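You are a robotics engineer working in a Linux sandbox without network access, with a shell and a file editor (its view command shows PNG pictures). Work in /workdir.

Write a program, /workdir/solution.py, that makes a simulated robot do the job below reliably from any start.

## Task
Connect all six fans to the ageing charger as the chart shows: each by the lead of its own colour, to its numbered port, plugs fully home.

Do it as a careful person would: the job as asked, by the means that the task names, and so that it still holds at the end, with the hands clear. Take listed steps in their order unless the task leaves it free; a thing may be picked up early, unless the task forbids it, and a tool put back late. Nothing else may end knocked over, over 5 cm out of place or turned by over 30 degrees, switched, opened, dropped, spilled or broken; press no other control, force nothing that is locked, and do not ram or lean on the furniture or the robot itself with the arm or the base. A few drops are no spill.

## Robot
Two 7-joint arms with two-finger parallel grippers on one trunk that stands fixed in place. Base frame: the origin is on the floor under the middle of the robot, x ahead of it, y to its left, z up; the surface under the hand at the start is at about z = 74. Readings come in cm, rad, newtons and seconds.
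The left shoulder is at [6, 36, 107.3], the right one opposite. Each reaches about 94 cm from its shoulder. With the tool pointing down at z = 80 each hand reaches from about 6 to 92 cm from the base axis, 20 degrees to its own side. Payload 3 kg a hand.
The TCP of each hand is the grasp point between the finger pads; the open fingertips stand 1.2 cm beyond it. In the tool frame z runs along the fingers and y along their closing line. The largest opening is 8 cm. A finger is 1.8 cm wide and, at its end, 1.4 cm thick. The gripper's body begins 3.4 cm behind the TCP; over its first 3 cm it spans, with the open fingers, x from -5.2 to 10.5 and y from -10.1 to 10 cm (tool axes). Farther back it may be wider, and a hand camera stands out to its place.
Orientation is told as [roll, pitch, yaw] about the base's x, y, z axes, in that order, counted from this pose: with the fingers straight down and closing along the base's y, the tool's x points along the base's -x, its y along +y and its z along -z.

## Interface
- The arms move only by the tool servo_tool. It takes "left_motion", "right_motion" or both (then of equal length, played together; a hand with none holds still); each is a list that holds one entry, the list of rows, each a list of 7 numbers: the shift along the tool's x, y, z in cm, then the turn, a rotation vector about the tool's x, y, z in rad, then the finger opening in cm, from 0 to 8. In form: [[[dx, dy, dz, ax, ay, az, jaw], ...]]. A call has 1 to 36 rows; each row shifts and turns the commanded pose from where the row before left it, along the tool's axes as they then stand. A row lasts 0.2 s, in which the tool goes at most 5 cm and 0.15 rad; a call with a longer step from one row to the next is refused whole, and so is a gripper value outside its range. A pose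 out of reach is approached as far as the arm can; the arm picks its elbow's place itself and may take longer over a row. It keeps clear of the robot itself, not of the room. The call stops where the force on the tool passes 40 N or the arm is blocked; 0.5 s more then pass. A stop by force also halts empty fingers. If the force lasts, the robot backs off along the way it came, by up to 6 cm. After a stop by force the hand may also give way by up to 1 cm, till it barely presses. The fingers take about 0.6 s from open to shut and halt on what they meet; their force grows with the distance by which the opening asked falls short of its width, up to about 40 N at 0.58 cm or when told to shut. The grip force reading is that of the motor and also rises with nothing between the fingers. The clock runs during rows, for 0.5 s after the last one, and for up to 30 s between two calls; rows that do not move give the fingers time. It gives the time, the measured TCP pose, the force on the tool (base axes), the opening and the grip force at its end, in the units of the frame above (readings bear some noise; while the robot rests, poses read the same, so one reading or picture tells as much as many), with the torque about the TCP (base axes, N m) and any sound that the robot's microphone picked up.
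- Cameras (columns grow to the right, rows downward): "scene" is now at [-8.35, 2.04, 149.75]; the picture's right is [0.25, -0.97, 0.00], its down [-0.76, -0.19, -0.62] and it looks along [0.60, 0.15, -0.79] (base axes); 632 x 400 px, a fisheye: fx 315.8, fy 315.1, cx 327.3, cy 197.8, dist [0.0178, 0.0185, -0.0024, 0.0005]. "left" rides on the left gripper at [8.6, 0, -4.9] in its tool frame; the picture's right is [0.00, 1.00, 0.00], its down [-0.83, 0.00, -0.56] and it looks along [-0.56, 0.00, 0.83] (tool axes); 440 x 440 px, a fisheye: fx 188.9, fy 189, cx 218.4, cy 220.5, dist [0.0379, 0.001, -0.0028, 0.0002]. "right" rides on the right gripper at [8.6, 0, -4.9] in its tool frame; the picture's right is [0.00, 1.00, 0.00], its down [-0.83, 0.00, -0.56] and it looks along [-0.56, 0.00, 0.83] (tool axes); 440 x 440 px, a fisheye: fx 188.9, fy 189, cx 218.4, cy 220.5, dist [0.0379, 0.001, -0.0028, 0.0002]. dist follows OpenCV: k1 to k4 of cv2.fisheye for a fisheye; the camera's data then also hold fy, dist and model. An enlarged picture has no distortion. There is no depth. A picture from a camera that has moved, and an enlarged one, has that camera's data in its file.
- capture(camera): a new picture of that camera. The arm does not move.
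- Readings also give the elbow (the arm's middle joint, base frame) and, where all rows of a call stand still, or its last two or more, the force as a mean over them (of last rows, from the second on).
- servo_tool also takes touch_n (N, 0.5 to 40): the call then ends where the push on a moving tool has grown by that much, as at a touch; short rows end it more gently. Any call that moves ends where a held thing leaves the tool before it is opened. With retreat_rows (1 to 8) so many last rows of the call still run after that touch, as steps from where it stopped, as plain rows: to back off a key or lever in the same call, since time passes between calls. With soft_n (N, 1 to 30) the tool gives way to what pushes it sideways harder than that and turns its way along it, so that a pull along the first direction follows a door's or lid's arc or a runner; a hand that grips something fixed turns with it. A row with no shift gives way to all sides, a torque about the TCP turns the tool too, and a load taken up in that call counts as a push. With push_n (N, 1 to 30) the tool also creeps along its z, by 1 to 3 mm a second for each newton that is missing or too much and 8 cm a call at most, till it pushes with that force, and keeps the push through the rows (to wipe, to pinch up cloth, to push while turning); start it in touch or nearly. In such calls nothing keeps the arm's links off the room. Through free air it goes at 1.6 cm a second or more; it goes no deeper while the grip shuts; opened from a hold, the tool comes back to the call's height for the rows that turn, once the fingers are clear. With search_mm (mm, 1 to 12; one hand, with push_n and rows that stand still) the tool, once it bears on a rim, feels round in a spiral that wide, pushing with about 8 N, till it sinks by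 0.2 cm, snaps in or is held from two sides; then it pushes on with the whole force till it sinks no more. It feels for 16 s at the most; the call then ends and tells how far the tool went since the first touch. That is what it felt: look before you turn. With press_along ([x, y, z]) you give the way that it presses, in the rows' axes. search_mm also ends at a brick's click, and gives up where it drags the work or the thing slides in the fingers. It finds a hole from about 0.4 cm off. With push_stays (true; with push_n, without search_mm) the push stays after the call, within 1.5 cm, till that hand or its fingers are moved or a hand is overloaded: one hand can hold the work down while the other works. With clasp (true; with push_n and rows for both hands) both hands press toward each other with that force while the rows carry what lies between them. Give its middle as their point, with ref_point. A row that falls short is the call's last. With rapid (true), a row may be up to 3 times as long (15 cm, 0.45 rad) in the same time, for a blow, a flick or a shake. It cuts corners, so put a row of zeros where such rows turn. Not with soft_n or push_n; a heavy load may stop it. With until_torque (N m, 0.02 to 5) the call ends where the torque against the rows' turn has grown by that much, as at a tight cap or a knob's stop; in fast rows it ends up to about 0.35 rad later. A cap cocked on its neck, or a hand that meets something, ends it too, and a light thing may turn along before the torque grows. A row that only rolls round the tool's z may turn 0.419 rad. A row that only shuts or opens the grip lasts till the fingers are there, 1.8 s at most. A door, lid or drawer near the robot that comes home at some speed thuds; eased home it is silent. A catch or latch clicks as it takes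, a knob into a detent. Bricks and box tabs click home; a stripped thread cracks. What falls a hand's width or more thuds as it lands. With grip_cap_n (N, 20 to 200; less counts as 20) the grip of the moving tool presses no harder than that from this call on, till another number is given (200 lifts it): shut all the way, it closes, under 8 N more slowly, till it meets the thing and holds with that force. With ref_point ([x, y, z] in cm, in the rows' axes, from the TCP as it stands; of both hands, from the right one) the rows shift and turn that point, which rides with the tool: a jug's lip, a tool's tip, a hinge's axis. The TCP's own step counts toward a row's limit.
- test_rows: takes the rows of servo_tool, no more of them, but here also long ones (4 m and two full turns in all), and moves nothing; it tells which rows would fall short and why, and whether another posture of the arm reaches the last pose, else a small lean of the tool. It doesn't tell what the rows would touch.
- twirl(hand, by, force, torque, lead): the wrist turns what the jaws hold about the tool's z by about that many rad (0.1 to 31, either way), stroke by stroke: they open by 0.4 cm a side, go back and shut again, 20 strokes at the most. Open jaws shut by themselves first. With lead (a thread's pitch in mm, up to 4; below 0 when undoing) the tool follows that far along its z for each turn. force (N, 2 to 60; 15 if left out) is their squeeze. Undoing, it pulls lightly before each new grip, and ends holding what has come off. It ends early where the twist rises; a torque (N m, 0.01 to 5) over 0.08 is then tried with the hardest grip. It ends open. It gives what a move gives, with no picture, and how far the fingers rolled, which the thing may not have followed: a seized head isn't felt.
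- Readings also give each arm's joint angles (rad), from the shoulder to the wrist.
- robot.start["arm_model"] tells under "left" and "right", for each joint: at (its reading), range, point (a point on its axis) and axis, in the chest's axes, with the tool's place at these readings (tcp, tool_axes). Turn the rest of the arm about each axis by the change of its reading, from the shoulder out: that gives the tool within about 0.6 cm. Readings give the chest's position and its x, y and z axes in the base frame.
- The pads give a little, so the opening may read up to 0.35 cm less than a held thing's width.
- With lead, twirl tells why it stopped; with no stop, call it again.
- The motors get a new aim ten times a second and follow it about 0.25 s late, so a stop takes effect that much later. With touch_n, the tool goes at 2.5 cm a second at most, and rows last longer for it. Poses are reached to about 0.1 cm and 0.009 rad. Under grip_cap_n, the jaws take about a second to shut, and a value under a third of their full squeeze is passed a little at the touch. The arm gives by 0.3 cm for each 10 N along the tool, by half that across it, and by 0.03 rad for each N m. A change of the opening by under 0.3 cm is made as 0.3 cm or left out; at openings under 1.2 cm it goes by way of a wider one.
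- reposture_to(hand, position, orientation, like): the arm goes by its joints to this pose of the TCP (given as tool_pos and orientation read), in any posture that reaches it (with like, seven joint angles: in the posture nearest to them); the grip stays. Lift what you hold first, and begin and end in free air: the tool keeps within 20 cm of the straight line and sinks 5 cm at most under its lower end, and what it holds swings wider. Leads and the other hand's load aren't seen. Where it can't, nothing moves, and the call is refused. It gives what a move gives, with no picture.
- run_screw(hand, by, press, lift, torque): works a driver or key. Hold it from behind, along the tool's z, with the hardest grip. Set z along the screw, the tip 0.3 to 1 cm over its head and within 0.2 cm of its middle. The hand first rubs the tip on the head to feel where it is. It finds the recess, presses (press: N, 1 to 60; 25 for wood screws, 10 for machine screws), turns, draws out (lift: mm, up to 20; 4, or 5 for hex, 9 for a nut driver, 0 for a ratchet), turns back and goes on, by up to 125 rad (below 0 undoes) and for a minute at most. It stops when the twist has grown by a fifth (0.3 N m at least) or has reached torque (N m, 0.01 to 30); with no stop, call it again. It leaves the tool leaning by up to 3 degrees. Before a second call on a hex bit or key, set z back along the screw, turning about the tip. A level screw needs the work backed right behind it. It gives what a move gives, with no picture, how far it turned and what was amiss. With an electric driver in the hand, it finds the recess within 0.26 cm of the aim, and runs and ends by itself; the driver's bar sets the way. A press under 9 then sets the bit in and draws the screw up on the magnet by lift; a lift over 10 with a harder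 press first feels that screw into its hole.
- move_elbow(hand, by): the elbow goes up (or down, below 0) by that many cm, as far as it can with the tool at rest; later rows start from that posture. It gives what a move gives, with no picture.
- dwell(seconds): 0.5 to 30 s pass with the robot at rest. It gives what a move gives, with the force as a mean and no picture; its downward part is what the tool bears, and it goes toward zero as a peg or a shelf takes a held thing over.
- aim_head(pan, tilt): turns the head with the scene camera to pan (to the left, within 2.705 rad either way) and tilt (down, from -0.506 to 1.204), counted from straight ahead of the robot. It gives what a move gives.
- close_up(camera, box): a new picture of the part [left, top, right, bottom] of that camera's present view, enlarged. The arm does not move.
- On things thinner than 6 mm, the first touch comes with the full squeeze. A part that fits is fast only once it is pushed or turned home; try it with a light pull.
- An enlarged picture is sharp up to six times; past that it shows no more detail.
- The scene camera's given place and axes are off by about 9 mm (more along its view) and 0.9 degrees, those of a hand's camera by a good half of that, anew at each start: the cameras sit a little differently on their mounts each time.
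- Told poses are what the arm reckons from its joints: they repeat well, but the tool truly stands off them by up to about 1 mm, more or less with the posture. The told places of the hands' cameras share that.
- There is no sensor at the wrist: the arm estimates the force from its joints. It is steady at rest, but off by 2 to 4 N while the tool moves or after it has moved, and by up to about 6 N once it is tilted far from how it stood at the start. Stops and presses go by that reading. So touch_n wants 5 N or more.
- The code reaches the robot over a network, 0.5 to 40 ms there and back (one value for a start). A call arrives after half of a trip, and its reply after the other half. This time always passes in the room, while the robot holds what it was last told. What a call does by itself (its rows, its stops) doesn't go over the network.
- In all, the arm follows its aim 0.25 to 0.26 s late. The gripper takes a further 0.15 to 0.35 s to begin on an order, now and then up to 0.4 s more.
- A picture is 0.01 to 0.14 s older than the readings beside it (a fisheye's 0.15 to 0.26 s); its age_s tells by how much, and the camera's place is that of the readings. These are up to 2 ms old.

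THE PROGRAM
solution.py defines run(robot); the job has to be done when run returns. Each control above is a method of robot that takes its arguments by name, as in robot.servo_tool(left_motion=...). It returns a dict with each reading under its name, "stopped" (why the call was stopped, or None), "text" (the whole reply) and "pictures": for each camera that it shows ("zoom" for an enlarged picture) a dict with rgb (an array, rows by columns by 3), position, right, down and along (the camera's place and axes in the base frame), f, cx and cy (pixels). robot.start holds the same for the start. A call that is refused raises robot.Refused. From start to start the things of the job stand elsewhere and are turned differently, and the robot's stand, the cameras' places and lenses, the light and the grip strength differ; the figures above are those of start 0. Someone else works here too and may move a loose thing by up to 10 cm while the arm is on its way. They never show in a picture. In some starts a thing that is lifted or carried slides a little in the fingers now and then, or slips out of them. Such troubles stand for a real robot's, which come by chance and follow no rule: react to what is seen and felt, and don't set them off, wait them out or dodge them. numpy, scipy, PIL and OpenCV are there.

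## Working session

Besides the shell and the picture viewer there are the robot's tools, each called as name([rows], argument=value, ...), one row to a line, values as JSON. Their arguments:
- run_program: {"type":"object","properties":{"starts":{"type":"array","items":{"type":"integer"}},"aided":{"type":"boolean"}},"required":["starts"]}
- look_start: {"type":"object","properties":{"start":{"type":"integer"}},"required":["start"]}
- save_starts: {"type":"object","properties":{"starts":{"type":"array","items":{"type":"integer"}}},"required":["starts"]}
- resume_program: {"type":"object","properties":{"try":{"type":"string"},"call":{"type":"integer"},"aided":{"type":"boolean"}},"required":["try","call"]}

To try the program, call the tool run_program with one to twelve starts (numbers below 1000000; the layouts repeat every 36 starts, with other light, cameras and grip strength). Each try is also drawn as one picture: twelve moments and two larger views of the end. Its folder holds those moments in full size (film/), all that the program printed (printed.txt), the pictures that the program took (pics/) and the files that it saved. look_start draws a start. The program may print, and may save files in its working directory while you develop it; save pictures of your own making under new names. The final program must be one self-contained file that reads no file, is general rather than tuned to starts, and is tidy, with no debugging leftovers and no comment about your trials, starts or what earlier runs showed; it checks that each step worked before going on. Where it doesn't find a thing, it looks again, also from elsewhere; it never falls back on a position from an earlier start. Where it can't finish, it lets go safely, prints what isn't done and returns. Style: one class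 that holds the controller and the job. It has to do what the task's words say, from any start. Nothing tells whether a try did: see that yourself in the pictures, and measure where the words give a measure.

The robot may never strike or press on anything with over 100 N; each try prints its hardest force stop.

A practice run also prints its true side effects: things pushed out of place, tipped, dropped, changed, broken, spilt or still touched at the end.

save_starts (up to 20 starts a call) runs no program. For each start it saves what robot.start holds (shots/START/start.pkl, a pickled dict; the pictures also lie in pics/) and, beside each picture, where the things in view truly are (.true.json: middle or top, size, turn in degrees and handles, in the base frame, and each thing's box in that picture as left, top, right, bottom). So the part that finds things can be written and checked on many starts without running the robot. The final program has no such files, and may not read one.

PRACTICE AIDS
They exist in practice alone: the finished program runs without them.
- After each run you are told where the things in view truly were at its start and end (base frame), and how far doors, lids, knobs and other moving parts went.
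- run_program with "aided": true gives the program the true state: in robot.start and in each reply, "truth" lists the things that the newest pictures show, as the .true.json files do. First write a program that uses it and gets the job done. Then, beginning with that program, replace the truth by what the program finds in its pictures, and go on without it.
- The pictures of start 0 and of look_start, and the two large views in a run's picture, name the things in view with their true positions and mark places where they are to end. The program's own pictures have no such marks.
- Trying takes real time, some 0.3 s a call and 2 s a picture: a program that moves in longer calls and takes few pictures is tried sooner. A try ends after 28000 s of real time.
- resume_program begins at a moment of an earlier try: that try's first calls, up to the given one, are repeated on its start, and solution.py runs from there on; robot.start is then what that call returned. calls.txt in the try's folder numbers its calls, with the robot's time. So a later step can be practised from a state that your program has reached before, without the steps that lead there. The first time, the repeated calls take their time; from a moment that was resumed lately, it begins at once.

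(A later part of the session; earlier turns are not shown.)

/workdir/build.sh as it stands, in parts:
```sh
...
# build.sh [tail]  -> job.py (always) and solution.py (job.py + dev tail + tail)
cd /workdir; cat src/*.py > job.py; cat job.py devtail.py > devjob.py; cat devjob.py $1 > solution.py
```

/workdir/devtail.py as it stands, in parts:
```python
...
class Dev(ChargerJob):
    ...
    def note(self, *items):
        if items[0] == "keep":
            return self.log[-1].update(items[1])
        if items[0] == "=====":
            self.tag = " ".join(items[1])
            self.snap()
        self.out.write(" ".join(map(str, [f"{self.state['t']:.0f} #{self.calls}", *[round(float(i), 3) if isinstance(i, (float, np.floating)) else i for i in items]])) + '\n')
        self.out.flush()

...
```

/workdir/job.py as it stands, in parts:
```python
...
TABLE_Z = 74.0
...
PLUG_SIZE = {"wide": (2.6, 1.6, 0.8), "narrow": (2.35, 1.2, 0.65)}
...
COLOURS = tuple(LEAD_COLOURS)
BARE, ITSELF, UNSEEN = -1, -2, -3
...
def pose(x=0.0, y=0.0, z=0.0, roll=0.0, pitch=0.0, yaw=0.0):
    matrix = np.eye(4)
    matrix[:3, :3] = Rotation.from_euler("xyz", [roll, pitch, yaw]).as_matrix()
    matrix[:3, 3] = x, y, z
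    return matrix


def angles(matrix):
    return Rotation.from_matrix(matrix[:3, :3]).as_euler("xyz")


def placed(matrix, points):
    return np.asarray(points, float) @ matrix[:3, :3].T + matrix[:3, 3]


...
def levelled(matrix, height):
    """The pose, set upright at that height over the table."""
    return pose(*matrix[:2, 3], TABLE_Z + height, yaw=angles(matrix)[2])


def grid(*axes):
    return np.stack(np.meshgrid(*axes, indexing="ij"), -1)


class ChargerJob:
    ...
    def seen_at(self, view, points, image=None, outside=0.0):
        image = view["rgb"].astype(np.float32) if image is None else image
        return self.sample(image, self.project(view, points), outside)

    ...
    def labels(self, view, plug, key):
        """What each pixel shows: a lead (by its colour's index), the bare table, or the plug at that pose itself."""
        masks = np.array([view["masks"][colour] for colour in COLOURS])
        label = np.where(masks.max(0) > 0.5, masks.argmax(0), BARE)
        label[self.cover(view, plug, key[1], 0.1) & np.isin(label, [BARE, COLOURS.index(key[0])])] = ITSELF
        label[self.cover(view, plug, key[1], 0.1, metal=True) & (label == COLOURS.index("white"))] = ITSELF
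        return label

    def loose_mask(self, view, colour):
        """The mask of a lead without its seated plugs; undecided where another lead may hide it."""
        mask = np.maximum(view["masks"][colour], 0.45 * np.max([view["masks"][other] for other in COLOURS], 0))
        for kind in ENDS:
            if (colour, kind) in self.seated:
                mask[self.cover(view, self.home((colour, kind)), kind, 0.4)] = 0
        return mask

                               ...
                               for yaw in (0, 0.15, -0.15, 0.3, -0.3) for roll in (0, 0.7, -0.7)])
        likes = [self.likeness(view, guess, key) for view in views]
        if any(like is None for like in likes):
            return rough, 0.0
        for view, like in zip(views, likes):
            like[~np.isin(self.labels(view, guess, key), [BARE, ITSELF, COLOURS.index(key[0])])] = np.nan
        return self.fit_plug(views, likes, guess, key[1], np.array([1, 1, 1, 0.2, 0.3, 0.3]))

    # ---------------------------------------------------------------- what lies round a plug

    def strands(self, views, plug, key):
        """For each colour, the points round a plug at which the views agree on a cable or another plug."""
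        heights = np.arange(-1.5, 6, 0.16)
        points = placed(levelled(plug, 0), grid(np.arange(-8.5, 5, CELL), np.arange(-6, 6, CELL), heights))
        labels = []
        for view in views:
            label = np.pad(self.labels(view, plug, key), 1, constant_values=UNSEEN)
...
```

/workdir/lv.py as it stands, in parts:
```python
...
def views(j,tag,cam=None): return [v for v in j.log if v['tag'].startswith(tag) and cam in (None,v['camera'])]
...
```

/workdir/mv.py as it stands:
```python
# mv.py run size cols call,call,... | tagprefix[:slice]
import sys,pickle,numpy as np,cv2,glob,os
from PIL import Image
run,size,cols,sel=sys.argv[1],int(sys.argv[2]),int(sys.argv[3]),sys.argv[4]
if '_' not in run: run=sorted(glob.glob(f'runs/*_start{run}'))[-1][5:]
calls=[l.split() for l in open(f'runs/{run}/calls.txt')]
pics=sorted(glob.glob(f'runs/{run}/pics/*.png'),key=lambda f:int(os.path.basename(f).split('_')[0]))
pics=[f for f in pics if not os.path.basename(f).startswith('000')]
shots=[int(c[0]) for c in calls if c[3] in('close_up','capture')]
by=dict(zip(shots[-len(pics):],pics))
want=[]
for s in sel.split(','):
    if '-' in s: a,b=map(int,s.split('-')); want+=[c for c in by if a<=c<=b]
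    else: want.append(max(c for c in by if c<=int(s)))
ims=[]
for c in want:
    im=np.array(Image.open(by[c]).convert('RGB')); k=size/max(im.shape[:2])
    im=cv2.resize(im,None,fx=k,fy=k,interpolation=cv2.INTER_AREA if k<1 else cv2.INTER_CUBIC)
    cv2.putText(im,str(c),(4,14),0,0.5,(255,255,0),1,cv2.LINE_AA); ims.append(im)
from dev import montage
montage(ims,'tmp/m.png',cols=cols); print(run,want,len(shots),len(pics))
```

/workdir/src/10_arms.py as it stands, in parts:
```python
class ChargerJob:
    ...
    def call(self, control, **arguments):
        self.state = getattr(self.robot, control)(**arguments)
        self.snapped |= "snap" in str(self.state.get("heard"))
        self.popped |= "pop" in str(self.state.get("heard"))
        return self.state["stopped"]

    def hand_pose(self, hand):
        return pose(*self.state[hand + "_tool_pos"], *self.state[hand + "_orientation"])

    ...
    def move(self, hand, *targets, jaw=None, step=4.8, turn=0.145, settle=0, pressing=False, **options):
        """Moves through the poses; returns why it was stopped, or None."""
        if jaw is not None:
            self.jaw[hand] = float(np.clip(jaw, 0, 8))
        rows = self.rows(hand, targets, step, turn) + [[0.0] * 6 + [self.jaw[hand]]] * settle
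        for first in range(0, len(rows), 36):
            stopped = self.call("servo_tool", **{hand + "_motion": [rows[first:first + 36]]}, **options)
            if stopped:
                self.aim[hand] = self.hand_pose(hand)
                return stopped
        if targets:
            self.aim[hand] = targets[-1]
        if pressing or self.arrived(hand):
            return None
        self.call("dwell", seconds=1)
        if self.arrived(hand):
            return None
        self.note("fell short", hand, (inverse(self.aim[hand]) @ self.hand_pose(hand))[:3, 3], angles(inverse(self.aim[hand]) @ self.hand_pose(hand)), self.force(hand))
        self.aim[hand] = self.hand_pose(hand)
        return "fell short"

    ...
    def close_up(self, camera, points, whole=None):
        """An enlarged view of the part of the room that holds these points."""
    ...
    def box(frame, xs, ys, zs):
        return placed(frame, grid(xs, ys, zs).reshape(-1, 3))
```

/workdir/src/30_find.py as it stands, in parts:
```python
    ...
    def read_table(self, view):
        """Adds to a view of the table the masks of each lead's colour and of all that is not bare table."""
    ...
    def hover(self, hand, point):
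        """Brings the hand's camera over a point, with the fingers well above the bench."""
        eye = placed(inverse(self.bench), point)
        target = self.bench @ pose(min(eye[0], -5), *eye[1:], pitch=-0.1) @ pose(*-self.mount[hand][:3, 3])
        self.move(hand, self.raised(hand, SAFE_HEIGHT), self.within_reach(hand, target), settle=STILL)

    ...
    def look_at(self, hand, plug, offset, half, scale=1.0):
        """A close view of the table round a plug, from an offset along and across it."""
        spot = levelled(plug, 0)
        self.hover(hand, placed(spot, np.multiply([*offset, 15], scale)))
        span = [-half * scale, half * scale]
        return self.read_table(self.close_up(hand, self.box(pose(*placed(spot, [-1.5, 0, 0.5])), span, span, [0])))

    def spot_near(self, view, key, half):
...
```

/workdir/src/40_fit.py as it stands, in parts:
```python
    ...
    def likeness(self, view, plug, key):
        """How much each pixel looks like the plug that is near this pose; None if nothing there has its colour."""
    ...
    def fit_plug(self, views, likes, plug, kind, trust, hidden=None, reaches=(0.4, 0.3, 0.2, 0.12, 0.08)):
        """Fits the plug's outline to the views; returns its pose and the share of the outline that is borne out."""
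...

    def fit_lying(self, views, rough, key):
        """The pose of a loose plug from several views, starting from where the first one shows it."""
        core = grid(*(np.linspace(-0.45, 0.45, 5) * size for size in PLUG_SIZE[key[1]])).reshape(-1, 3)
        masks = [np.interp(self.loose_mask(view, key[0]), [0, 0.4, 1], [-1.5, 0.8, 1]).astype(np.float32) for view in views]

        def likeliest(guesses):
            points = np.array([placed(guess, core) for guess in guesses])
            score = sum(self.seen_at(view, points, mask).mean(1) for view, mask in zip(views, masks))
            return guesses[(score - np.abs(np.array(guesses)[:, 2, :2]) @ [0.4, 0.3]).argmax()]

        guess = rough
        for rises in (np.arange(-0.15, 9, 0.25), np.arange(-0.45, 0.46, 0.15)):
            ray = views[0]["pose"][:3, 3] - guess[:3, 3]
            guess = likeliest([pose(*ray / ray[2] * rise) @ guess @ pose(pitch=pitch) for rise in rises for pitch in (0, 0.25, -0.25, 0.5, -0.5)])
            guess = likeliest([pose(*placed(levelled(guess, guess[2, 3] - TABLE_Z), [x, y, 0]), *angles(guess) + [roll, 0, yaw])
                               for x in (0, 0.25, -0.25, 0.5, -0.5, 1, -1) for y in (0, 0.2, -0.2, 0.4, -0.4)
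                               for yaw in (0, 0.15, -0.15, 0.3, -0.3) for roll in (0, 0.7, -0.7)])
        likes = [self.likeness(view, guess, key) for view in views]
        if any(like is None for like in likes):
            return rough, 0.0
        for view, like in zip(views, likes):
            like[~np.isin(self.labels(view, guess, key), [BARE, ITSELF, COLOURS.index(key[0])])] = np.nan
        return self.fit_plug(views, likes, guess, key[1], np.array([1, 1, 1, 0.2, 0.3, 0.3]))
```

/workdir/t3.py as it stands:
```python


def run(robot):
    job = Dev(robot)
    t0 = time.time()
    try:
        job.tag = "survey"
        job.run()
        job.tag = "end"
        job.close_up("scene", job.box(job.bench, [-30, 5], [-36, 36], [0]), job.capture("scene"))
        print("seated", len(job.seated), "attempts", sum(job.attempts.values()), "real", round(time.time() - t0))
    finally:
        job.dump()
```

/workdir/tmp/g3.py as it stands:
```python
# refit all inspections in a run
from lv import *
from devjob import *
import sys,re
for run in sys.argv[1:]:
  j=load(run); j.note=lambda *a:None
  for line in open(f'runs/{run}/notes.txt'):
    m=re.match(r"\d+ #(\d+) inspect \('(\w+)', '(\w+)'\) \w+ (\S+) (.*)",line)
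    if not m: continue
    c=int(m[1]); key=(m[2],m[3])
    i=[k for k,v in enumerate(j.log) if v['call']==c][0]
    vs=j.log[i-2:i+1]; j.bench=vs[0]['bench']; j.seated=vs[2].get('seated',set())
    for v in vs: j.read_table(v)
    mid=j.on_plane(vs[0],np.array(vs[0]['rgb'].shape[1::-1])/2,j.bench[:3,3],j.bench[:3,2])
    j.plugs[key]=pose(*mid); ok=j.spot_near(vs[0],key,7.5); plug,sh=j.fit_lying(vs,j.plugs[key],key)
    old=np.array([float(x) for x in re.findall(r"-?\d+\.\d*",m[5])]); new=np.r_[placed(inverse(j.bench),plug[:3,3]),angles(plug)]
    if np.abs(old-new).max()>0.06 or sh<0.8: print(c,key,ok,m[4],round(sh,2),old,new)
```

```bash
cd /workdir && python3 - <<'E'
import re
s=open('src/40_fit.py').read()
a=s.index("    def fit_lying"); b=s.index("    # ---------------------------------------------------------------- what lies round")
new='''    def rough_fit(self, views, guess, key):
        """Shifts a plug's pose, along the first view's ray and sideways, to where all views show its colour."""
        core = grid(*(np.linspace(-0.45, 0.45, 5) * size for size in PLUG_SIZE[key[1]])).reshape(-1, 3)
        masks = [np.interp(self.loose_mask(view, key[0]), [0, 0.4, 1], [-1.5, 0.8, 1]).astype(np.float32) for view in views]

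        def likeliest(guesses):
            points = np.array([placed(guess, core) for guess in guesses])
            score = sum(self.seen_at(view, points, mask).mean(1) for view, mask in zip(views, masks))
            return guesses[(score - 0.4 * np.abs(np.array(guesses)[:, 2, 0])).argmax()]

        for rises in (np.arange(-0.15, 9, 0.25), np.arange(-0.45, 0.46, 0.15)):
            ray = views[0]["pose"][:3, 3] - guess[:3, 3]
            guess = likeliest([pose(*ray / ray[2] * rise + guess[:3, 3], *angles(guess) + [0, pitch, 0])
                               for rise in rises for pitch in (0, 0.25, -0.25, 0.5, -0.5)])
            guess = likeliest([pose(*placed(levelled(guess, guess[2, 3] - TABLE_Z), [x, y, 0]), *angles(guess) + [0, 0, yaw])
                               for x in (0, 0.25, -0.25, 0.5, -0.5, 1, -1) for y in (0, 0.2, -0.2, 0.4, -0.4)
                               for yaw in (0, 0.15, -0.15, 0.3, -0.3)])
        return guess

    def fit_lying(self, views, rough, key):
        """The pose of a loose plug from several views, and the share of its outline that they bear out."""
        best = rough, 0.0
        for roll in (0, 0.8, -0.8, 1.5):
            guess = self.rough_fit(views, rough @ pose(roll=roll), key)
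            likes = [self.likeness(view, guess, key) for view in views]
            if any(like is None for like in likes):
                continue
            for view, like in zip(views, likes):
                like[~np.isin(self.labels(view, guess, key), [BARE, ITSELF, COLOURS.index(key[0])])] = np.nan
            plug, share = self.fit_plug(views, likes, guess, key[1], np.array([1, 1, 1, 0.3, 0.3, 0.3]))
            if share > best[1] + 0.05:
                best = plug @ pose(roll=np.pi * (plug[2, 2] < 0)), share
            if best[1] > 0.9:
                break
        return best

'''
open('src/40_fit.py','w').write(s[:a]+new+s[b:])
E
./build.sh t3.py; time PYTHONPATH=$PYTHONPATH:. timeout 570 python3 tmp/g3.py 024_start3 024_start13 024_start2 024_start4 024_start5 024_start7 2>&1 | tail -70
```

```text
233 ('white', 'narrow') True 0.765 0.77 [ -0.832 -13.695   0.389   0.062  -0.005   1.159] [ -0.832 -13.695   0.389   0.062  -0.005   1.159]
256 ('white', 'narrow') True 0.783 0.77 [ -3.474 -11.482   0.396  -0.012   0.002   0.849] [ -3.54  -11.467   0.536  -0.879  -0.053   0.874]
334 ('white', 'narrow') True 0.432 0.71 [-14.559  -5.535   0.839  -1.023  -0.264  -0.353] [-14.075  -5.835   0.798  -1.424   0.073  -0.27 ]
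357 ('white', 'narrow') True 0.0 0.0 [-22.5   -11.2     0.5     0.      0.     -1.745] [-22.525 -11.449   0.5     0.      0.      1.466]
368 ('white', 'narrow') True 0.0 0.0 [-22.45  -11.1     0.5     0.      0.     -1.745] [-22.513 -11.484   0.5     0.      0.      1.466]
379 ('white', 'narrow') True 0.0 0.0 [-22.45  -11.1     0.5     0.      0.     -1.745] [-22.521 -11.524   0.5     0.      0.      1.466]
390 ('white', 'narrow') True 0.0 0.0 [-22.45  -11.1     0.5     0.      0.     -1.745] [-22.473 -11.249   0.5     0.      0.      1.466]
401 ('white', 'narrow') True 0.0 0.0 [-22.45  -11.1     0.5     0.      0.     -1.745] [-22.554 -11.478   0.5     0.      0.      1.466]
144 ('yellow', 'narrow') True 1.0 0.54 [-12.952  17.971   0.393   0.02   -0.002   0.151] [-13.058  18.058   0.589  -1.152  -0.113   0.213]
168 ('green', 'narrow') True 1.0 0.84 [-6.512  9.323  0.399  0.017  0.001 -0.514] [-6.49   9.357  0.303  0.882  0.05  -0.492]
393 ('pink', 'narrow') True 0.243 0.0 [-11.971 -12.977   2.792  -0.214  -0.412  -0.363] [ -9.549 -14.183   0.5     0.      0.     -0.769]
423 ('pink', 'narrow') True 1.0 1.0 [-13.879 -25.581   0.736   1.022  -0.007  -0.646] [-13.891 -25.58    0.753   1.089  -0.001  -0.645]
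440 ('pink', 'narrow') True 0.758 1.0 [-12.996 -25.488   0.692   0.912  -0.022  -0.789] [-12.98  -25.465   0.682   1.321   0.008  -0.764]
457 ('pink', 'narrow') True 0.735 1.0 [-12.151 -25.647   0.682   0.938  -0.022  -0.802] [-12.142 -25.637   0.682   1.272   0.004  -0.784]
473 ('pink', 'narrow') True 0.835 1.0 [-11.556 -25.566   0.728   0.966  -0.025  -0.784] [-11.539 -25.557   0.71    1.249   0.003  -0.766]
490 ('pink', 'narrow') True 0.759 0.98 [-10.76  -25.469   0.689   0.962  -0.026  -0.777] [-10.756 -25.47    0.682   1.241   0.006  -0.764]
507 ('pink', 'narrow') True 0.869 1.0 [ -9.981 -25.174   0.698   1.02   -0.021  -0.709] [ -9.971 -25.165   0.683   1.233   0.006  -0.697]
524 ('pink', 'narrow') True 1.0 1.0 [ -9.179 -24.819   0.679   1.028  -0.014  -0.64 ] [ -9.176 -24.817   0.667   1.16    0.013  -0.631]
540 ('pink', 'narrow') True 0.897 1.0 [ -8.569 -24.239   0.729   1.038  -0.018  -0.577] [ -8.559 -24.229   0.707   1.213  -0.001  -0.567]
557 ('pink', 'narrow') True 0.735 0.52 [ -7.803 -23.571   0.66   -0.524  -0.159   2.742] [ -9.361 -23.281   1.768  -0.95    0.017  -0.296]
623 ('white', 'narrow') True 0.621 0.49 [ -1.    -21.353   4.756   0.023   0.263   0.033] [ -1.172 -21.235   5.155   1.78   -0.119   0.081]
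694 ('blue', 'wide') True 0.0 0.0 [-12.6     3.15    0.5     0.      0.     -1.605] [-12.141   4.8     0.5     0.      0.      1.467]
705 ('blue', 'wide') True 0.26 0.0 [-12.524   2.881   1.203  -0.473   0.086  -1.628] [-12.139   4.786   0.5     0.      0.      1.467]
716 ('blue', 'wide') True 0.247 0.0 [-12.505   3.201   1.205  -0.448   0.134  -1.61 ] [-12.131   4.814   0.5     0.      0.      1.467]
737 ('blue', 'wide') False 0.167 0.0 [-12.627   2.786   1.404  -0.431   0.225   1.643] [-13.429   1.13    0.      0.      0.      0.   ]
758 ('blue', 'wide') True 0.0 0.0 [-12.55    3.2     0.5     0.      0.     -1.605] [-12.195   4.86    0.5     0.      0.      1.467]
770 ('white', 'narrow') True 1.0 0.89 [ -1.519 -23.287   0.378  -0.018   0.009  -0.546] [ -1.55  -23.232   0.489  -0.559  -0.049  -0.529]
779 ('blue', 'wide') True 0.263 0.0 [-12.512   2.914   1.219  -0.509   0.112  -1.609] [-12.175   4.819   0.5     0.      0.      1.467]
800 ('blue', 'wide') True 0.254 0.0 [-12.525   2.856   1.208  -0.504   0.081  -1.628] [-12.205   4.858   0.5     0.      0.      1.467]
821 ('blue', 'wide') True 0.252 0.0 [-12.504   3.225   1.221  -0.46    0.155  -1.6  ] [-12.189   4.831   0.5     0.      0.      1.467]
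833 ('white', 'narrow') True 1.0 0.93 [ -1.533 -23.275   0.392  -0.007   0.011  -0.547] [ -1.571 -23.197   0.543  -0.68   -0.039  -0.524]
842 ('blue', 'wide') True 0.241 0.0 [-12.547   2.81    1.234  -0.479   0.046  -1.654] [-12.225   4.816   0.5     0.      0.      1.467]
37 ('yellow', 'wide') False 1.0 0.0 [-12.058  13.615   0.392  -0.011   0.012  -0.318] [-12.525   5.966   0.      0.      0.      0.   ]
98 ('white', 'wide') True 0.903 0.73 [ -7.019 -15.223   0.403   0.038   0.01    0.241] [ -7.067 -15.187   0.536  -0.523  -0.07    0.265]
291 ('pink', 'narrow') False 1.0 0.0 [ -6.022 -30.603   0.365  -0.03    0.004  -0.369] [ -6.589 -38.144   0.      0.      0.      0.   ]
292 ('blue', 'narrow') True 0.996 0.73 [-4.074 31.825  0.356  0.064 -0.011  0.322] [-4.147 31.875  0.487 -0.857 -0.084  0.364]Traceback (most recent call last):
  File "<stdin>", line 3, in <module>
ValueError: substring not found

real	1m6.767s
user	1m5.757s
sys	0m0.982s
```

```bash
cd /workdir && python3 - <<'E'
s=open('src/40_fit.py').read()
a=s.index("    def fit_lying")
new='''    def rough_fit(self, views, guess, key):
        """Shifts a plug's pose, along the first view's ray and sideways, to where all views show its colour."""
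        core = grid(*(np.linspace(-0.45, 0.45, 5) * size for size in PLUG_SIZE[key[1]])).reshape(-1, 3)
        masks = [np.interp(self.loose_mask(view, key[0]), [0, 0.4, 1], [-1.5, 0.8, 1]).astype(np.float32) for view in views]

        def likeliest(guesses):
            points = np.array([placed(guess, core) for guess in guesses])
            score = sum(self.seen_at(view, points, mask).mean(1) for view, mask in zip(views, masks))
            return guesses[(score - 0.4 * np.abs(np.array(guesses)[:, 2, 0])).argmax()]

        for rises in (np.arange(-0.15, 9, 0.25), np.arange(-0.45, 0.46, 0.15)):
            ray = views[0]["pose"][:3, 3] - guess[:3, 3]
            guess = likeliest([pose(*ray / ray[2] * rise + guess[:3, 3], *angles(guess) + [0, pitch, 0])
                               for rise in rises for pitch in (0, 0.25, -0.25, 0.5, -0.5)])
            guess = likeliest([pose(*placed(levelled(guess, guess[2, 3] - TABLE_Z), [x, y, 0]), *angles(guess) + [0, 0, yaw])
                               for x in (0, 0.25, -0.25, 0.5, -0.5, 1, -1) for y in (0, 0.2, -0.2, 0.4, -0.4)
                               for yaw in (0, 0.15, -0.15, 0.3, -0.3)])
        return guess

    def fit_lying(self, views, rough, key):
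        """The pose of a loose plug from several views, and the share of its outline that they bear out."""
        best = rough, 0.0
        for roll in (0, 0.8, -0.8, 1.5):
            guess = self.rough_fit(views, rough @ pose(roll=roll), key)
            likes = [self.likeness(view, guess, key) for view in views]
            if any(like is None for like in likes):
                continue
            for view, like in zip(views, likes):
                like[~np.isin(self.labels(view, guess, key), [BARE, ITSELF, COLOURS.index(key[0])])] = np.nan
            plug, share = self.fit_plug(views, likes, guess, key[1], np.array([1, 1, 1, 0.3, 0.3, 0.3]))
            if share > best[1] + 0.05:
                best = plug @ pose(roll=np.pi * (plug[2, 2] < 0)), share
            if best[1] > 0.9:
                break
        return best
'''
print(repr(s[-200:])); print(repr(open('src/50_grasp.py').read()[:150]))
open('src/40_fit.py','w').write(s[:a]+new)
E
./build.sh t3.py; time PYTHONPATH=$PYTHONPATH:. timeout 570 python3 tmp/g3.py 024_start3 024_start13 024_start2 024_start4 024_start5 024_start7 2>&1 | tail -70
```

```text
'            like[~np.isin(self.labels(view, guess, key), [BARE, ITSELF, COLOURS.index(key[0])])] = np.nan\n        return self.fit_plug(views, likes, guess, key[1], np.array([1, 1, 1, 0.2, 0.3, 0.3]))\n'
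'\n    # ---------------------------------------------------------------- what lies round a plug\n\n    def strands(self, views, plug, key):\n        """Fo'
233 ('white', 'narrow') True 0.765 0.77 [ -0.832 -13.695   0.389   0.062  -0.005   1.159] [ -0.832 -13.695   0.389   0.063  -0.005   1.159]
256 ('white', 'narrow') True 0.783 0.78 [ -3.474 -11.482   0.396  -0.012   0.002   0.849] [ -3.469 -11.48    0.389  -0.064   0.003   0.848]
334 ('white', 'narrow') True 0.432 0.92 [-14.559  -5.535   0.839  -1.023  -0.264  -0.353] [-13.809  -5.909   0.77   -1.418   0.085  -0.257]
357 ('white', 'narrow') True 0.0 0.0 [-22.5   -11.2     0.5     0.      0.     -1.745] [-22.525 -11.449   0.5     0.      0.      1.466]
368 ('white', 'narrow') True 0.0 0.0 [-22.45  -11.1     0.5     0.      0.     -1.745] [-22.513 -11.484   0.5     0.      0.      1.466]
379 ('white', 'narrow') True 0.0 0.0 [-22.45  -11.1     0.5     0.      0.     -1.745] [-22.521 -11.524   0.5     0.      0.      1.466]
390 ('white', 'narrow') True 0.0 0.0 [-22.45  -11.1     0.5     0.      0.     -1.745] [-22.473 -11.249   0.5     0.      0.      1.466]
401 ('white', 'narrow') True 0.0 0.0 [-22.45  -11.1     0.5     0.      0.     -1.745] [-22.554 -11.478   0.5     0.      0.      1.466]
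393 ('pink', 'narrow') True 0.243 0.0 [-11.971 -12.977   2.792  -0.214  -0.412  -0.363] [ -9.549 -14.183   0.5     0.      0.     -0.769]
440 ('pink', 'narrow') True 0.758 1.0 [-12.996 -25.488   0.692   0.912  -0.022  -0.789] [-12.979 -25.466   0.682   1.321   0.009  -0.765]
457 ('pink', 'narrow') True 0.735 1.0 [-12.151 -25.647   0.682   0.938  -0.022  -0.802] [-12.143 -25.637   0.683   1.272   0.004  -0.784]
473 ('pink', 'narrow') True 0.835 1.0 [-11.556 -25.566   0.728   0.966  -0.025  -0.784] [-11.539 -25.558   0.71    1.249   0.005  -0.766]
490 ('pink', 'narrow') True 0.759 0.97 [-10.76  -25.469   0.689   0.962  -0.026  -0.777] [-10.757 -25.469   0.684   1.239   0.005  -0.764]
507 ('pink', 'narrow') True 0.869 1.0 [ -9.981 -25.174   0.698   1.02   -0.021  -0.709] [ -9.97  -25.166   0.683   1.233   0.006  -0.697]
557 ('pink', 'narrow') True 0.735 0.82 [ -7.803 -23.571   0.66   -0.524  -0.159   2.742] [ -7.649 -23.587   0.507   0.608   0.11   -0.417]
623 ('white', 'narrow') True 0.621 0.75 [ -1.    -21.353   4.756   0.023   0.263   0.033] [ -0.961 -21.382   4.976   0.057  -0.014  -0.005]
694 ('blue', 'wide') True 0.0 0.0 [-12.6     3.15    0.5     0.      0.     -1.605] [-12.141   4.8     0.5     0.      0.      1.467]
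705 ('blue', 'wide') True 0.26 0.0 [-12.524   2.881   1.203  -0.473   0.086  -1.628] [-12.139   4.786   0.5     0.      0.      1.467]
716 ('blue', 'wide') True 0.247 0.0 [-12.505   3.201   1.205  -0.448   0.134  -1.61 ] [-12.131   4.814   0.5     0.      0.      1.467]
737 ('blue', 'wide') False 0.167 0.0 [-12.627   2.786   1.404  -0.431   0.225   1.643] [-13.429   1.13    0.      0.      0.      0.   ]
758 ('blue', 'wide') True 0.0 0.18 [-12.55    3.2     0.5     0.      0.     -1.605] [-12.54    3.044   1.224   0.837   0.064   1.663]
779 ('blue', 'wide') True 0.263 0.21 [-12.512   2.914   1.219  -0.509   0.112  -1.609] [-12.531   3.012   1.245   0.84    0.07    1.665]
800 ('blue', 'wide') True 0.254 0.58 [-12.525   2.856   1.208  -0.504   0.081  -1.628] [-12.438   2.856   1.017   1.541  -0.156   1.56 ]
821 ('blue', 'wide') True 0.252 0.21 [-12.504   3.225   1.221  -0.46    0.155  -1.6  ] [-12.543   2.997   1.208   0.835   0.07    1.664]
842 ('blue', 'wide') True 0.241 0.59 [-12.547   2.81    1.234  -0.479   0.046  -1.654] [-12.436   2.847   0.995  -1.557  -0.167   1.551]
37 ('yellow', 'wide') False 1.0 0.0 [-12.058  13.615   0.392  -0.011   0.012  -0.318] [-12.525   5.966   0.      0.      0.      0.   ]
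291 ('pink', 'narrow') False 1.0 0.0 [ -6.022 -30.603   0.365  -0.03    0.004  -0.369] [ -6.589 -38.144   0.      0.      0.      0.   ]
real	1m9.460s
user	1m8.724s
sys	0m0.942s
```

```bash
cd /workdir && python3 mv.py 024_start3 380 3 355,356,357,332,333,334 && cp tmp/m.png tmp/m1.png && python3 mv.py 024_start13 380 3 703,704,705,391,392,393 && python3 -c "
from PIL import Image
a=Image.open('tmp/m1.png');b=Image.open('tmp/m.png');print(a.size,b.size)"
```

```text
024_start3 [355, 355, 357, 332, 332, 334] 175 175
024_start13 [703, 703, 705, 391, 391, 393] 303 303
(1140, 760) (1140, 760)
```

View /workdir/tmp/m1.png

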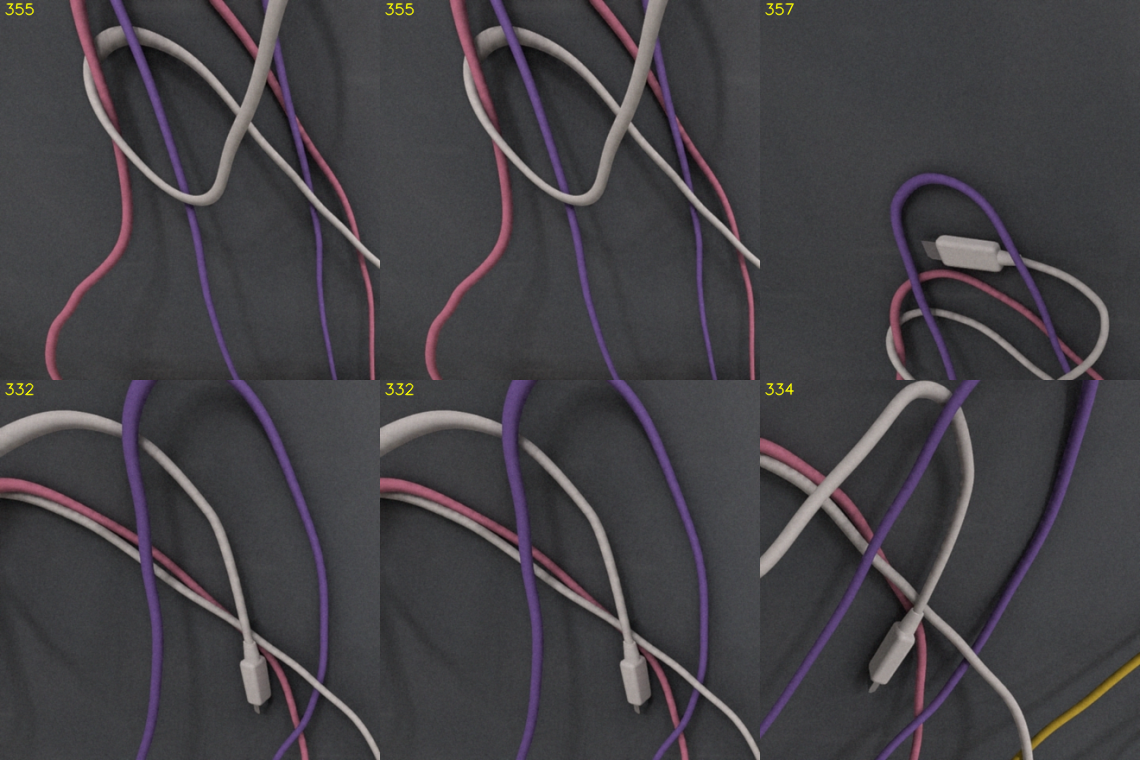

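View /workdir/tmp/m.png

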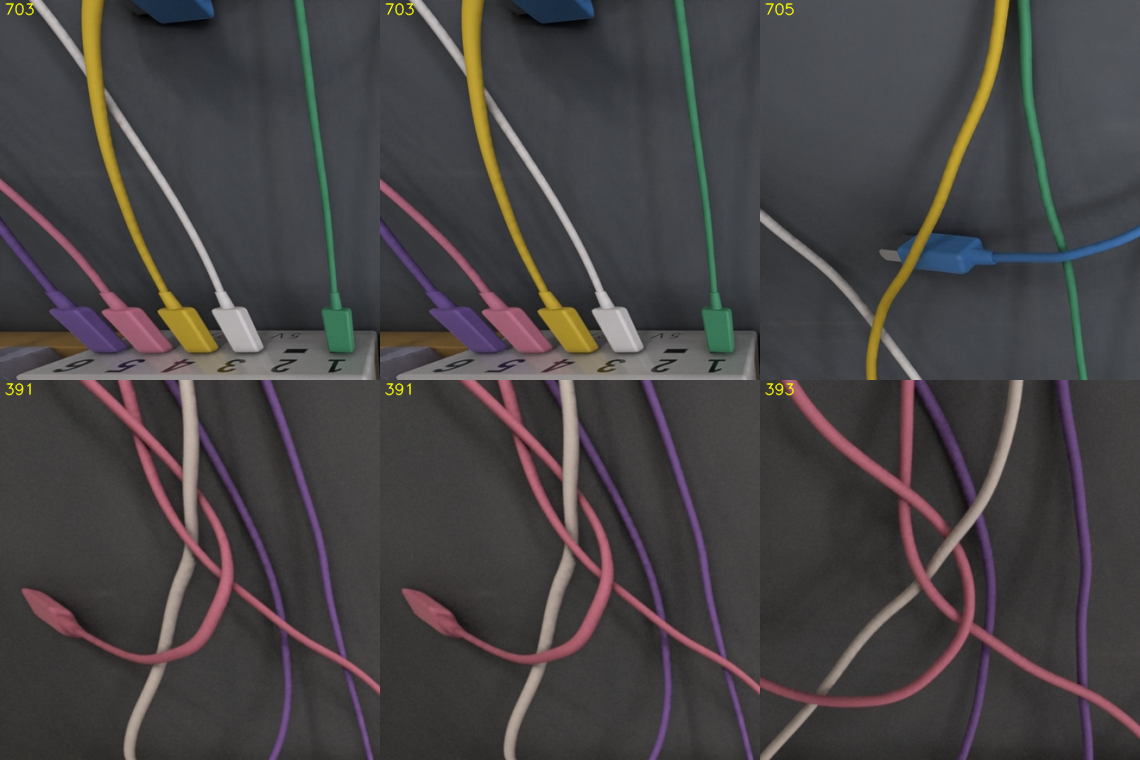

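```bash
cd /workdir && grep -n "blocked" runs/024_start13/notes.txt | head -8 | cut -c1-300; sed -n '525,560p' runs/024_start13/calls.txt | cut -c1-260; cat runs/024_start13/printed.txt | tail -12 | cut -c1-600
```

```text
235:750 #532 stopped stopped in row 3 ( right hand): the arm was blocked; the commanded pose is now the measured one None
237:752 #533 stopped stopped in row 2 ( right hand): the arm was blocked; the commanded pose is now the measured one None
244:768 #545 stopped stopped in row 9 ( right hand): the arm was blocked; the commanded pose is now the measured one None
245:769 #546 stopped stopped in row 2 ( right hand): the arm was blocked; the commanded pose is now the measured one 7
246:772 #549 stopped stopped in row 2 ( right hand): the arm was blocked; the commanded pose is now the measured one None
248:773 #550 stopped stopped in row 2 ( right hand): the arm was blocked; the commanded pose is now the measured one None
249:774 #552 stopped stopped in row 2 ( right hand): the arm was blocked; the commanded pose is now the measured one None
250:775 #554 stopped stopped in row 2 ( right hand): the arm was blocked; the commanded pose is now the measured one None
525 740.2 s servo_tool
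526 742.1 s servo_tool
527 743.7 s servo_tool
528 744.8 s servo_tool
529 747.1 s servo_tool
530 748.1 s servo_tool
531 748.7 s servo_tool
532 749.8 s servo_tool
533 751.5 s servo_tool
534 751.5 s close_up
535 754.6 s servo_tool
536 754.6 s close_up
537 756.8 s servo_tool
538 756.8 s close_up
539 759.2 s servo_tool
540 759.2 s close_up
541 761.7 s servo_tool
542 763.4 s servo_tool
543 765.0 s servo_tool
544 766.1 s servo_tool
545 768.3 s servo_tool
546 769.1 s servo_tool
547 770.2 s servo_tool
548 771.1 s servo_tool
549 772.0 s servo_tool
550 772.8 s servo_tool
551 772.8 s close_up
552 773.8 s servo_tool
553 773.8 s close_up
554 774.7 s servo_tool
555 774.7 s close_up
556 775.6 s servo_tool
557 775.6 s close_up
558 776.9 s servo_tool
559 780.4 s servo_tool
560 780.4 s close_up
Not done: the blue lead is not fully home in the charger.
Not done: the white lead is not fully home in its fan.
Not done: the pink lead is not fully home in its fan.
seated 9 attempts 49 real 1543
```

```bash
cd /workdir && python3 - <<'E'
s=open('src/30_find.py').read()
s=s.replace('''        """A close view of the table round a plug, from an offset along and across it."""
        spot = levelled(plug, 0)
        self.hover(hand, placed(spot, np.multiply([*offset, 15], scale)))
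        span = [-half * scale, half * scale]
        return self.read_table(self.close_up(hand, self.box(pose(*placed(spot, [-1.5, 0, 0.5])), span, span, [0])))
''','''        """A close view of the table round a plug, from an offset along and across it."""
        spot = pose(*plug[:2, 3], TABLE_Z, yaw=np.clip(angles(plug)[2], -0.6, 0.6))
        self.hover(hand, placed(spot, np.multiply([*offset, 15], scale)))
        span = [-half * scale, half * scale]
        return self.read_table(self.close_up(hand, self.box(pose(*placed(levelled(plug, 0.5), [-1.5, 0, 0])), span, span, [0])))
''')
open('src/30_find.py','w').write(s)
s=open('src/10_arms.py').read()
s=s.replace('''            if stopped:
                self.aim[hand] = self.hand_pose(hand)
                return stopped
        if targets:''','''            if stopped:
                if "blocked" in stopped:
                    self.call("move_elbow", hand=hand, by=20)
                self.aim[hand] = self.hand_pose(hand)
                return stopped
        if targets:''')
open('src/10_arms.py','w').write(s)
s=open('devtail.py').read()
s=s.replace('''            self.tag = " ".join(items[1])
''','''            self.tag = " ".join(items[1])
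            items += (self.state["left_elbow"][2], self.state["right_elbow"][2])
''')
open('devtail.py','w').write(s)
E
grep -n "look_at" src/*.py | head -3; ./build.sh t3.py; python3 -c "import solution"
```

```text
src/30_find.py:122:    def look_at(self, hand, plug, offset, half, scale=1.0):
src/30_find.py:139:        if not self.spot_near(self.look_at(hand, expected, (-2, 0), 7, scale), key, 7.5):
src/30_find.py:140:            if not self.spot_near(self.look_at(hand, expected, (-3.5, 0), 12, 1.3), key, 16):
```

run_program(starts=[3,13,6,9])

```text
start 3: the program ran to its end; ended at 527 s after 371 calls; force stops 0; side effects: none; picture: runs/026_start3/film.png
truly, at the start (base frame, cm): blue charge lead middle [56.6, 19.9, 74.2]; blue wide plug middle [69.0, 13.4, 74.4], turned -109.0 degrees; blue narrow plug middle [70.3, 17.2, 74.4], turned -109.0 degrees; yellow charge lead middle [51.3, 1.5, 74.2]; yellow wide plug middle [65.1, -0.4, 74.4], turned -90.0 degrees; yellow narrow plug middle [65.1, 3.6, 74.4], turned -90.0 degrees; green charge lead middle [58.2, -10.5, 74.2]; green wide plug middle [72.1, -9.8, 74.4], turned -79.0 degrees; green narrow plug middle [71.2, -5.9, 74.4], turned -77.0 degrees; purple charge lead middle [56.9, -14.0, 74.3]; purple wide plug middle [70.5, -13.7, 74.4], turned -100.0 degrees; purple narrow plug middle [70.5, -17.6, 74.4], turned -100.0 degrees; white charge lead middle [59.2, -30.3, 74.2]; white wide plug middle [70.9, -22.9, 74.4], turned -61.0 degrees; white narrow plug middle [72.6, -26.5, 74.4], turned -62.0 degrees; pink charge lead middle [48.2, -35.5, 74.2]
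truly, at the end (base frame, cm): blue charge lead middle [64.6, 3.8, 76.2]; blue wide plug middle [76.7, -8.5, 77.9], turned -90.0 degrees; blue narrow plug middle [76.9, 15.5, 79.0], turned -90.0 degrees; yellow charge lead middle [64.5, -2.9, 76.0]; yellow wide plug middle [76.7, -14.5, 77.9], turned -90.0 degrees; yellow narrow plug middle [76.9, 8.5, 79.0], turned -90.0 degrees; green charge lead middle [63.4, -2.0, 75.7]; green wide plug middle [76.7, -5.5, 77.9], turned -90.0 degrees; green narrow plug middle [76.9, 1.5, 79.0], turned -90.0 degrees; purple charge lead middle [63.4, -23.9, 76.0]; purple wide plug middle [76.7, -20.5, 78.0], turned -90.0 degrees; purple narrow plug middle [76.9, -27.4, 79.0], turned -90.0 degrees; white charge lead middle [64.7, -24.8, 76.2]; white wide plug middle [76.7, -11.5, 78.0], turned -90.0 degrees; white narrow plug middle [76.9, -34.5, 79.0], turned -90.0 degrees; pink charge lead middle [64.8, -28.3, 76.0]
All six fans are connected as the chart shows.
seated 12 attempts 13 real 662

start 13: the program ran to its end; ended at 815 s after 582 calls; force stops 0; side effects: none; picture: runs/026_start13/film.png
truly, at the start (base frame, cm): blue charge lead middle [58.4, 37.6, 74.2]; blue wide plug middle [69.7, 29.4, 74.4], turned -118.0 degrees; blue narrow plug middle [71.5, 32.9, 74.4], turned -118.0 degrees; yellow charge lead middle [51.6, 15.9, 74.2]; yellow wide plug middle [65.6, 16.0, 74.4], turned -81.0 degrees; yellow narrow plug middle [64.9, 19.9, 74.4], turned -81.0 degrees; green charge lead middle [57.4, 10.0, 74.2]; green wide plug middle [69.4, 7.8, 74.4], turned -120.0 degrees; green narrow plug middle [71.4, 11.3, 74.4], turned -120.0 degrees; purple charge lead middle [54.1, -4.9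, 74.2]; purple wide plug middle [67.7, -2.0, 74.4], turned -86.0 degrees; purple narrow plug middle [67.9, -6.0, 74.4], turned -86.0 degrees; white charge lead middle [54.1, -18.2, 74.4]; white wide plug middle [66.6, -11.7, 74.4], turned -69.0 degrees; white narrow plug middle [67.5, -15.6, 74.4], turned -72.0 degrees; pink charge lead middle [51.1, -19.0, 74.2]
truly, at the end (base frame, cm): blue charge lead middle [64.6, 18.8, 76.0]; blue wide plug middle [76.7, 6.5, 78.0], turned -91.0 degrees; blue narrow plug middle [76.9, 30.4, 79.0], turned -90.0 degrees; yellow charge lead middle [64.6, 12.0, 75.9]; yellow wide plug middle [76.7, 0.5, 77.9], turned -90.0 degrees; yellow narrow plug middle [76.9, 23.4, 79.0], turned -90.0 degrees; green charge lead middle [63.7, 11.2, 75.7]; green wide plug middle [76.7, 9.5, 78.0], turned -92.0 degrees; green narrow plug middle [76.9, 16.5, 79.0], turned -90.0 degrees; purple charge lead middle [65.2, -13.2, 76.1]; purple wide plug middle [76.7, -5.6, 78.0], turned -87.0 degrees; purple narrow plug middle [76.9, -12.4, 79.0], turned -91.0 degrees; white charge lead middle [64.5, -8.9, 76.0]; white wide plug middle [76.7, 3.5, 78.0], turned -89.0 degrees; white narrow plug middle [76.9, -19.4, 79.0], turned -90.0 degrees; pink charge lead middle [65.5, -15.8, 76.3]
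All six fans are connected as the chart shows.
seated 12 attempts 24 real 1053

start 6: the program ran to its end; ended at 561 s after 408 calls; force stops 0; side effects: none; picture: runs/026_start6/film.png
truly, at the start (base frame, cm): blue charge lead middle [43.4, 24.9, 74.2]; blue wide plug middle [57.3, 24.0, 74.4], turned -85.0 degrees; blue narrow plug middle [56.9, 28.0, 74.4], turned -85.0 degrees; yellow charge lead middle [38.3, 18.0, 74.2]; yellow wide plug middle [51.5, 13.6, 74.4], turned -100.0 degrees; yellow narrow plug middle [52.2, 17.6, 74.4], turned -100.0 degrees; green charge lead middle [44.3, 10.2, 74.2]; green wide plug middle [57.5, 5.9, 74.4], turned -100.0 degrees; green narrow plug middle [58.1, 9.8, 74.4], turned -100.0 degrees; purple charge lead middle [42.3, -8.7, 74.2]; purple wide plug middle [53.7, -3.1, 74.4], turned -90.0 degrees; purple narrow plug middle [56.9, -6.7, 74.4], turned -73.0 degrees; white charge lead middle [36.9, -10.3, 74.3]; white wide plug middle [50.7, -10.4, 74.5], turned -99.0 degrees; white narrow plug middle [50.1, -14.8, 74.4], turned -93.0 degrees; pink charge lead middle [43.9, -22.1, 74.2]
truly, at the end (base frame, cm): blue charge lead middle [49.7, 18.7, 76.1]; blue wide plug middle [61.8, 6.5, 78.0], turned -90.0 degrees; blue narrow plug middle [61.9, 30.5, 79.0], turned -90.0 degrees; yellow charge lead middle [49.9, 11.3, 75.8]; yellow wide plug middle [61.7, 0.5, 78.0], turned -90.0 degrees; yellow narrow plug middle [61.9, 23.4, 79.0], turned -90.0 degrees; green charge lead middle [48.7, 14.4, 75.7]; green wide plug middle [61.7, 9.5, 78.0], turned -91.0 degrees; green narrow plug middle [61.9, 16.4, 79.0], turned -90.0 degrees; purple charge lead middle [48.8, -11.8, 75.8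]; purple wide plug middle [61.7, -5.5, 77.9], turned -90.0 degrees; purple narrow plug middle [61.9, -12.5, 79.0], turned -90.0 degrees; white charge lead middle [49.5, -8.1, 76.0]; white wide plug middle [61.8, 3.5, 78.0], turned -90.0 degrees; white narrow plug middle [61.9, -19.5, 79.0], turned -90.0 degrees; pink charge lead middle [49.8, -14.4, 76.6]
All six fans are connected as the chart shows.
seated 12 attempts 14 real 724

start 9: the program ran to its end; ended at 596 s after 444 calls; force stops 0; side effects: none; picture: runs/026_start9/film.png
truly, at the start (base frame, cm): blue charge lead middle [54.5, 33.5, 74.2]; blue wide plug middle [68.4, 32.5, 74.4], turned -86.0 degrees; blue narrow plug middle [68.1, 36.5, 74.4], turned -86.0 degrees; yellow charge lead middle [54.6, 22.9, 74.2]; yellow wide plug middle [68.5, 21.3, 74.4], turned -88.0 degrees; yellow narrow plug middle [68.3, 25.3, 74.4], turned -88.0 degrees; green charge lead middle [50.5, 16.5, 74.2]; green wide plug middle [63.5, 11.6, 74.4], turned -102.0 degrees; green narrow plug middle [64.3, 15.6, 74.4], turned -102.0 degrees; purple charge lead middle [51.1, 5.0, 74.2]; purple wide plug middle [65.0, 3.5, 74.4], turned -105.0 degrees; purple narrow plug middle [63.9, -0.4, 74.4], turned -105.0 degrees; white charge lead middle [50.0, -7.7, 74.2]; white wide plug middle [63.9, -7.1, 74.4], turned -96.0 degrees; white narrow plug middle [63.5, -11.1, 74.4], turned -96.0 degrees; pink charge lead middle [49.2, -16.8, 74.2]
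truly, at the end (base frame, cm): blue charge lead middle [59.6, 23.0, 76.1]; blue wide plug middle [71.7, 11.5, 78.0], turned -90.0 degrees; blue narrow plug middle [71.8, 35.3, 79.0], turned -87.0 degrees; yellow charge lead middle [59.6, 16.9, 75.9]; yellow wide plug middle [71.7, 5.4, 78.0], turned -87.0 degrees; yellow narrow plug middle [71.9, 28.4, 79.0], turned -90.0 degrees; green charge lead middle [58.9, 20.7, 75.7]; green wide plug middle [71.7, 14.5, 77.9], turned -90.0 degrees; green narrow plug middle [71.9, 21.5, 79.0], turned -90.0 degrees; purple charge lead middle [58.4, -4.4, 75.9]; purple wide plug middle [71.7, -0.6, 78.0], turned -87.0 degrees; purple narrow plug middle [71.9, -7.5, 79.0], turned -90.0 degrees; white charge lead middle [59.9, -4.8, 76.1]; white wide plug middle [71.7, 8.5, 77.9], turned -90.0 degrees; white narrow plug middle [71.9, -14.5, 79.0], turned -90.0 degrees; pink charge lead middle [59.6, -8.6, 76.2]
All six fans are connected as the chart shows.
seated 12 attempts 15 real 792
```

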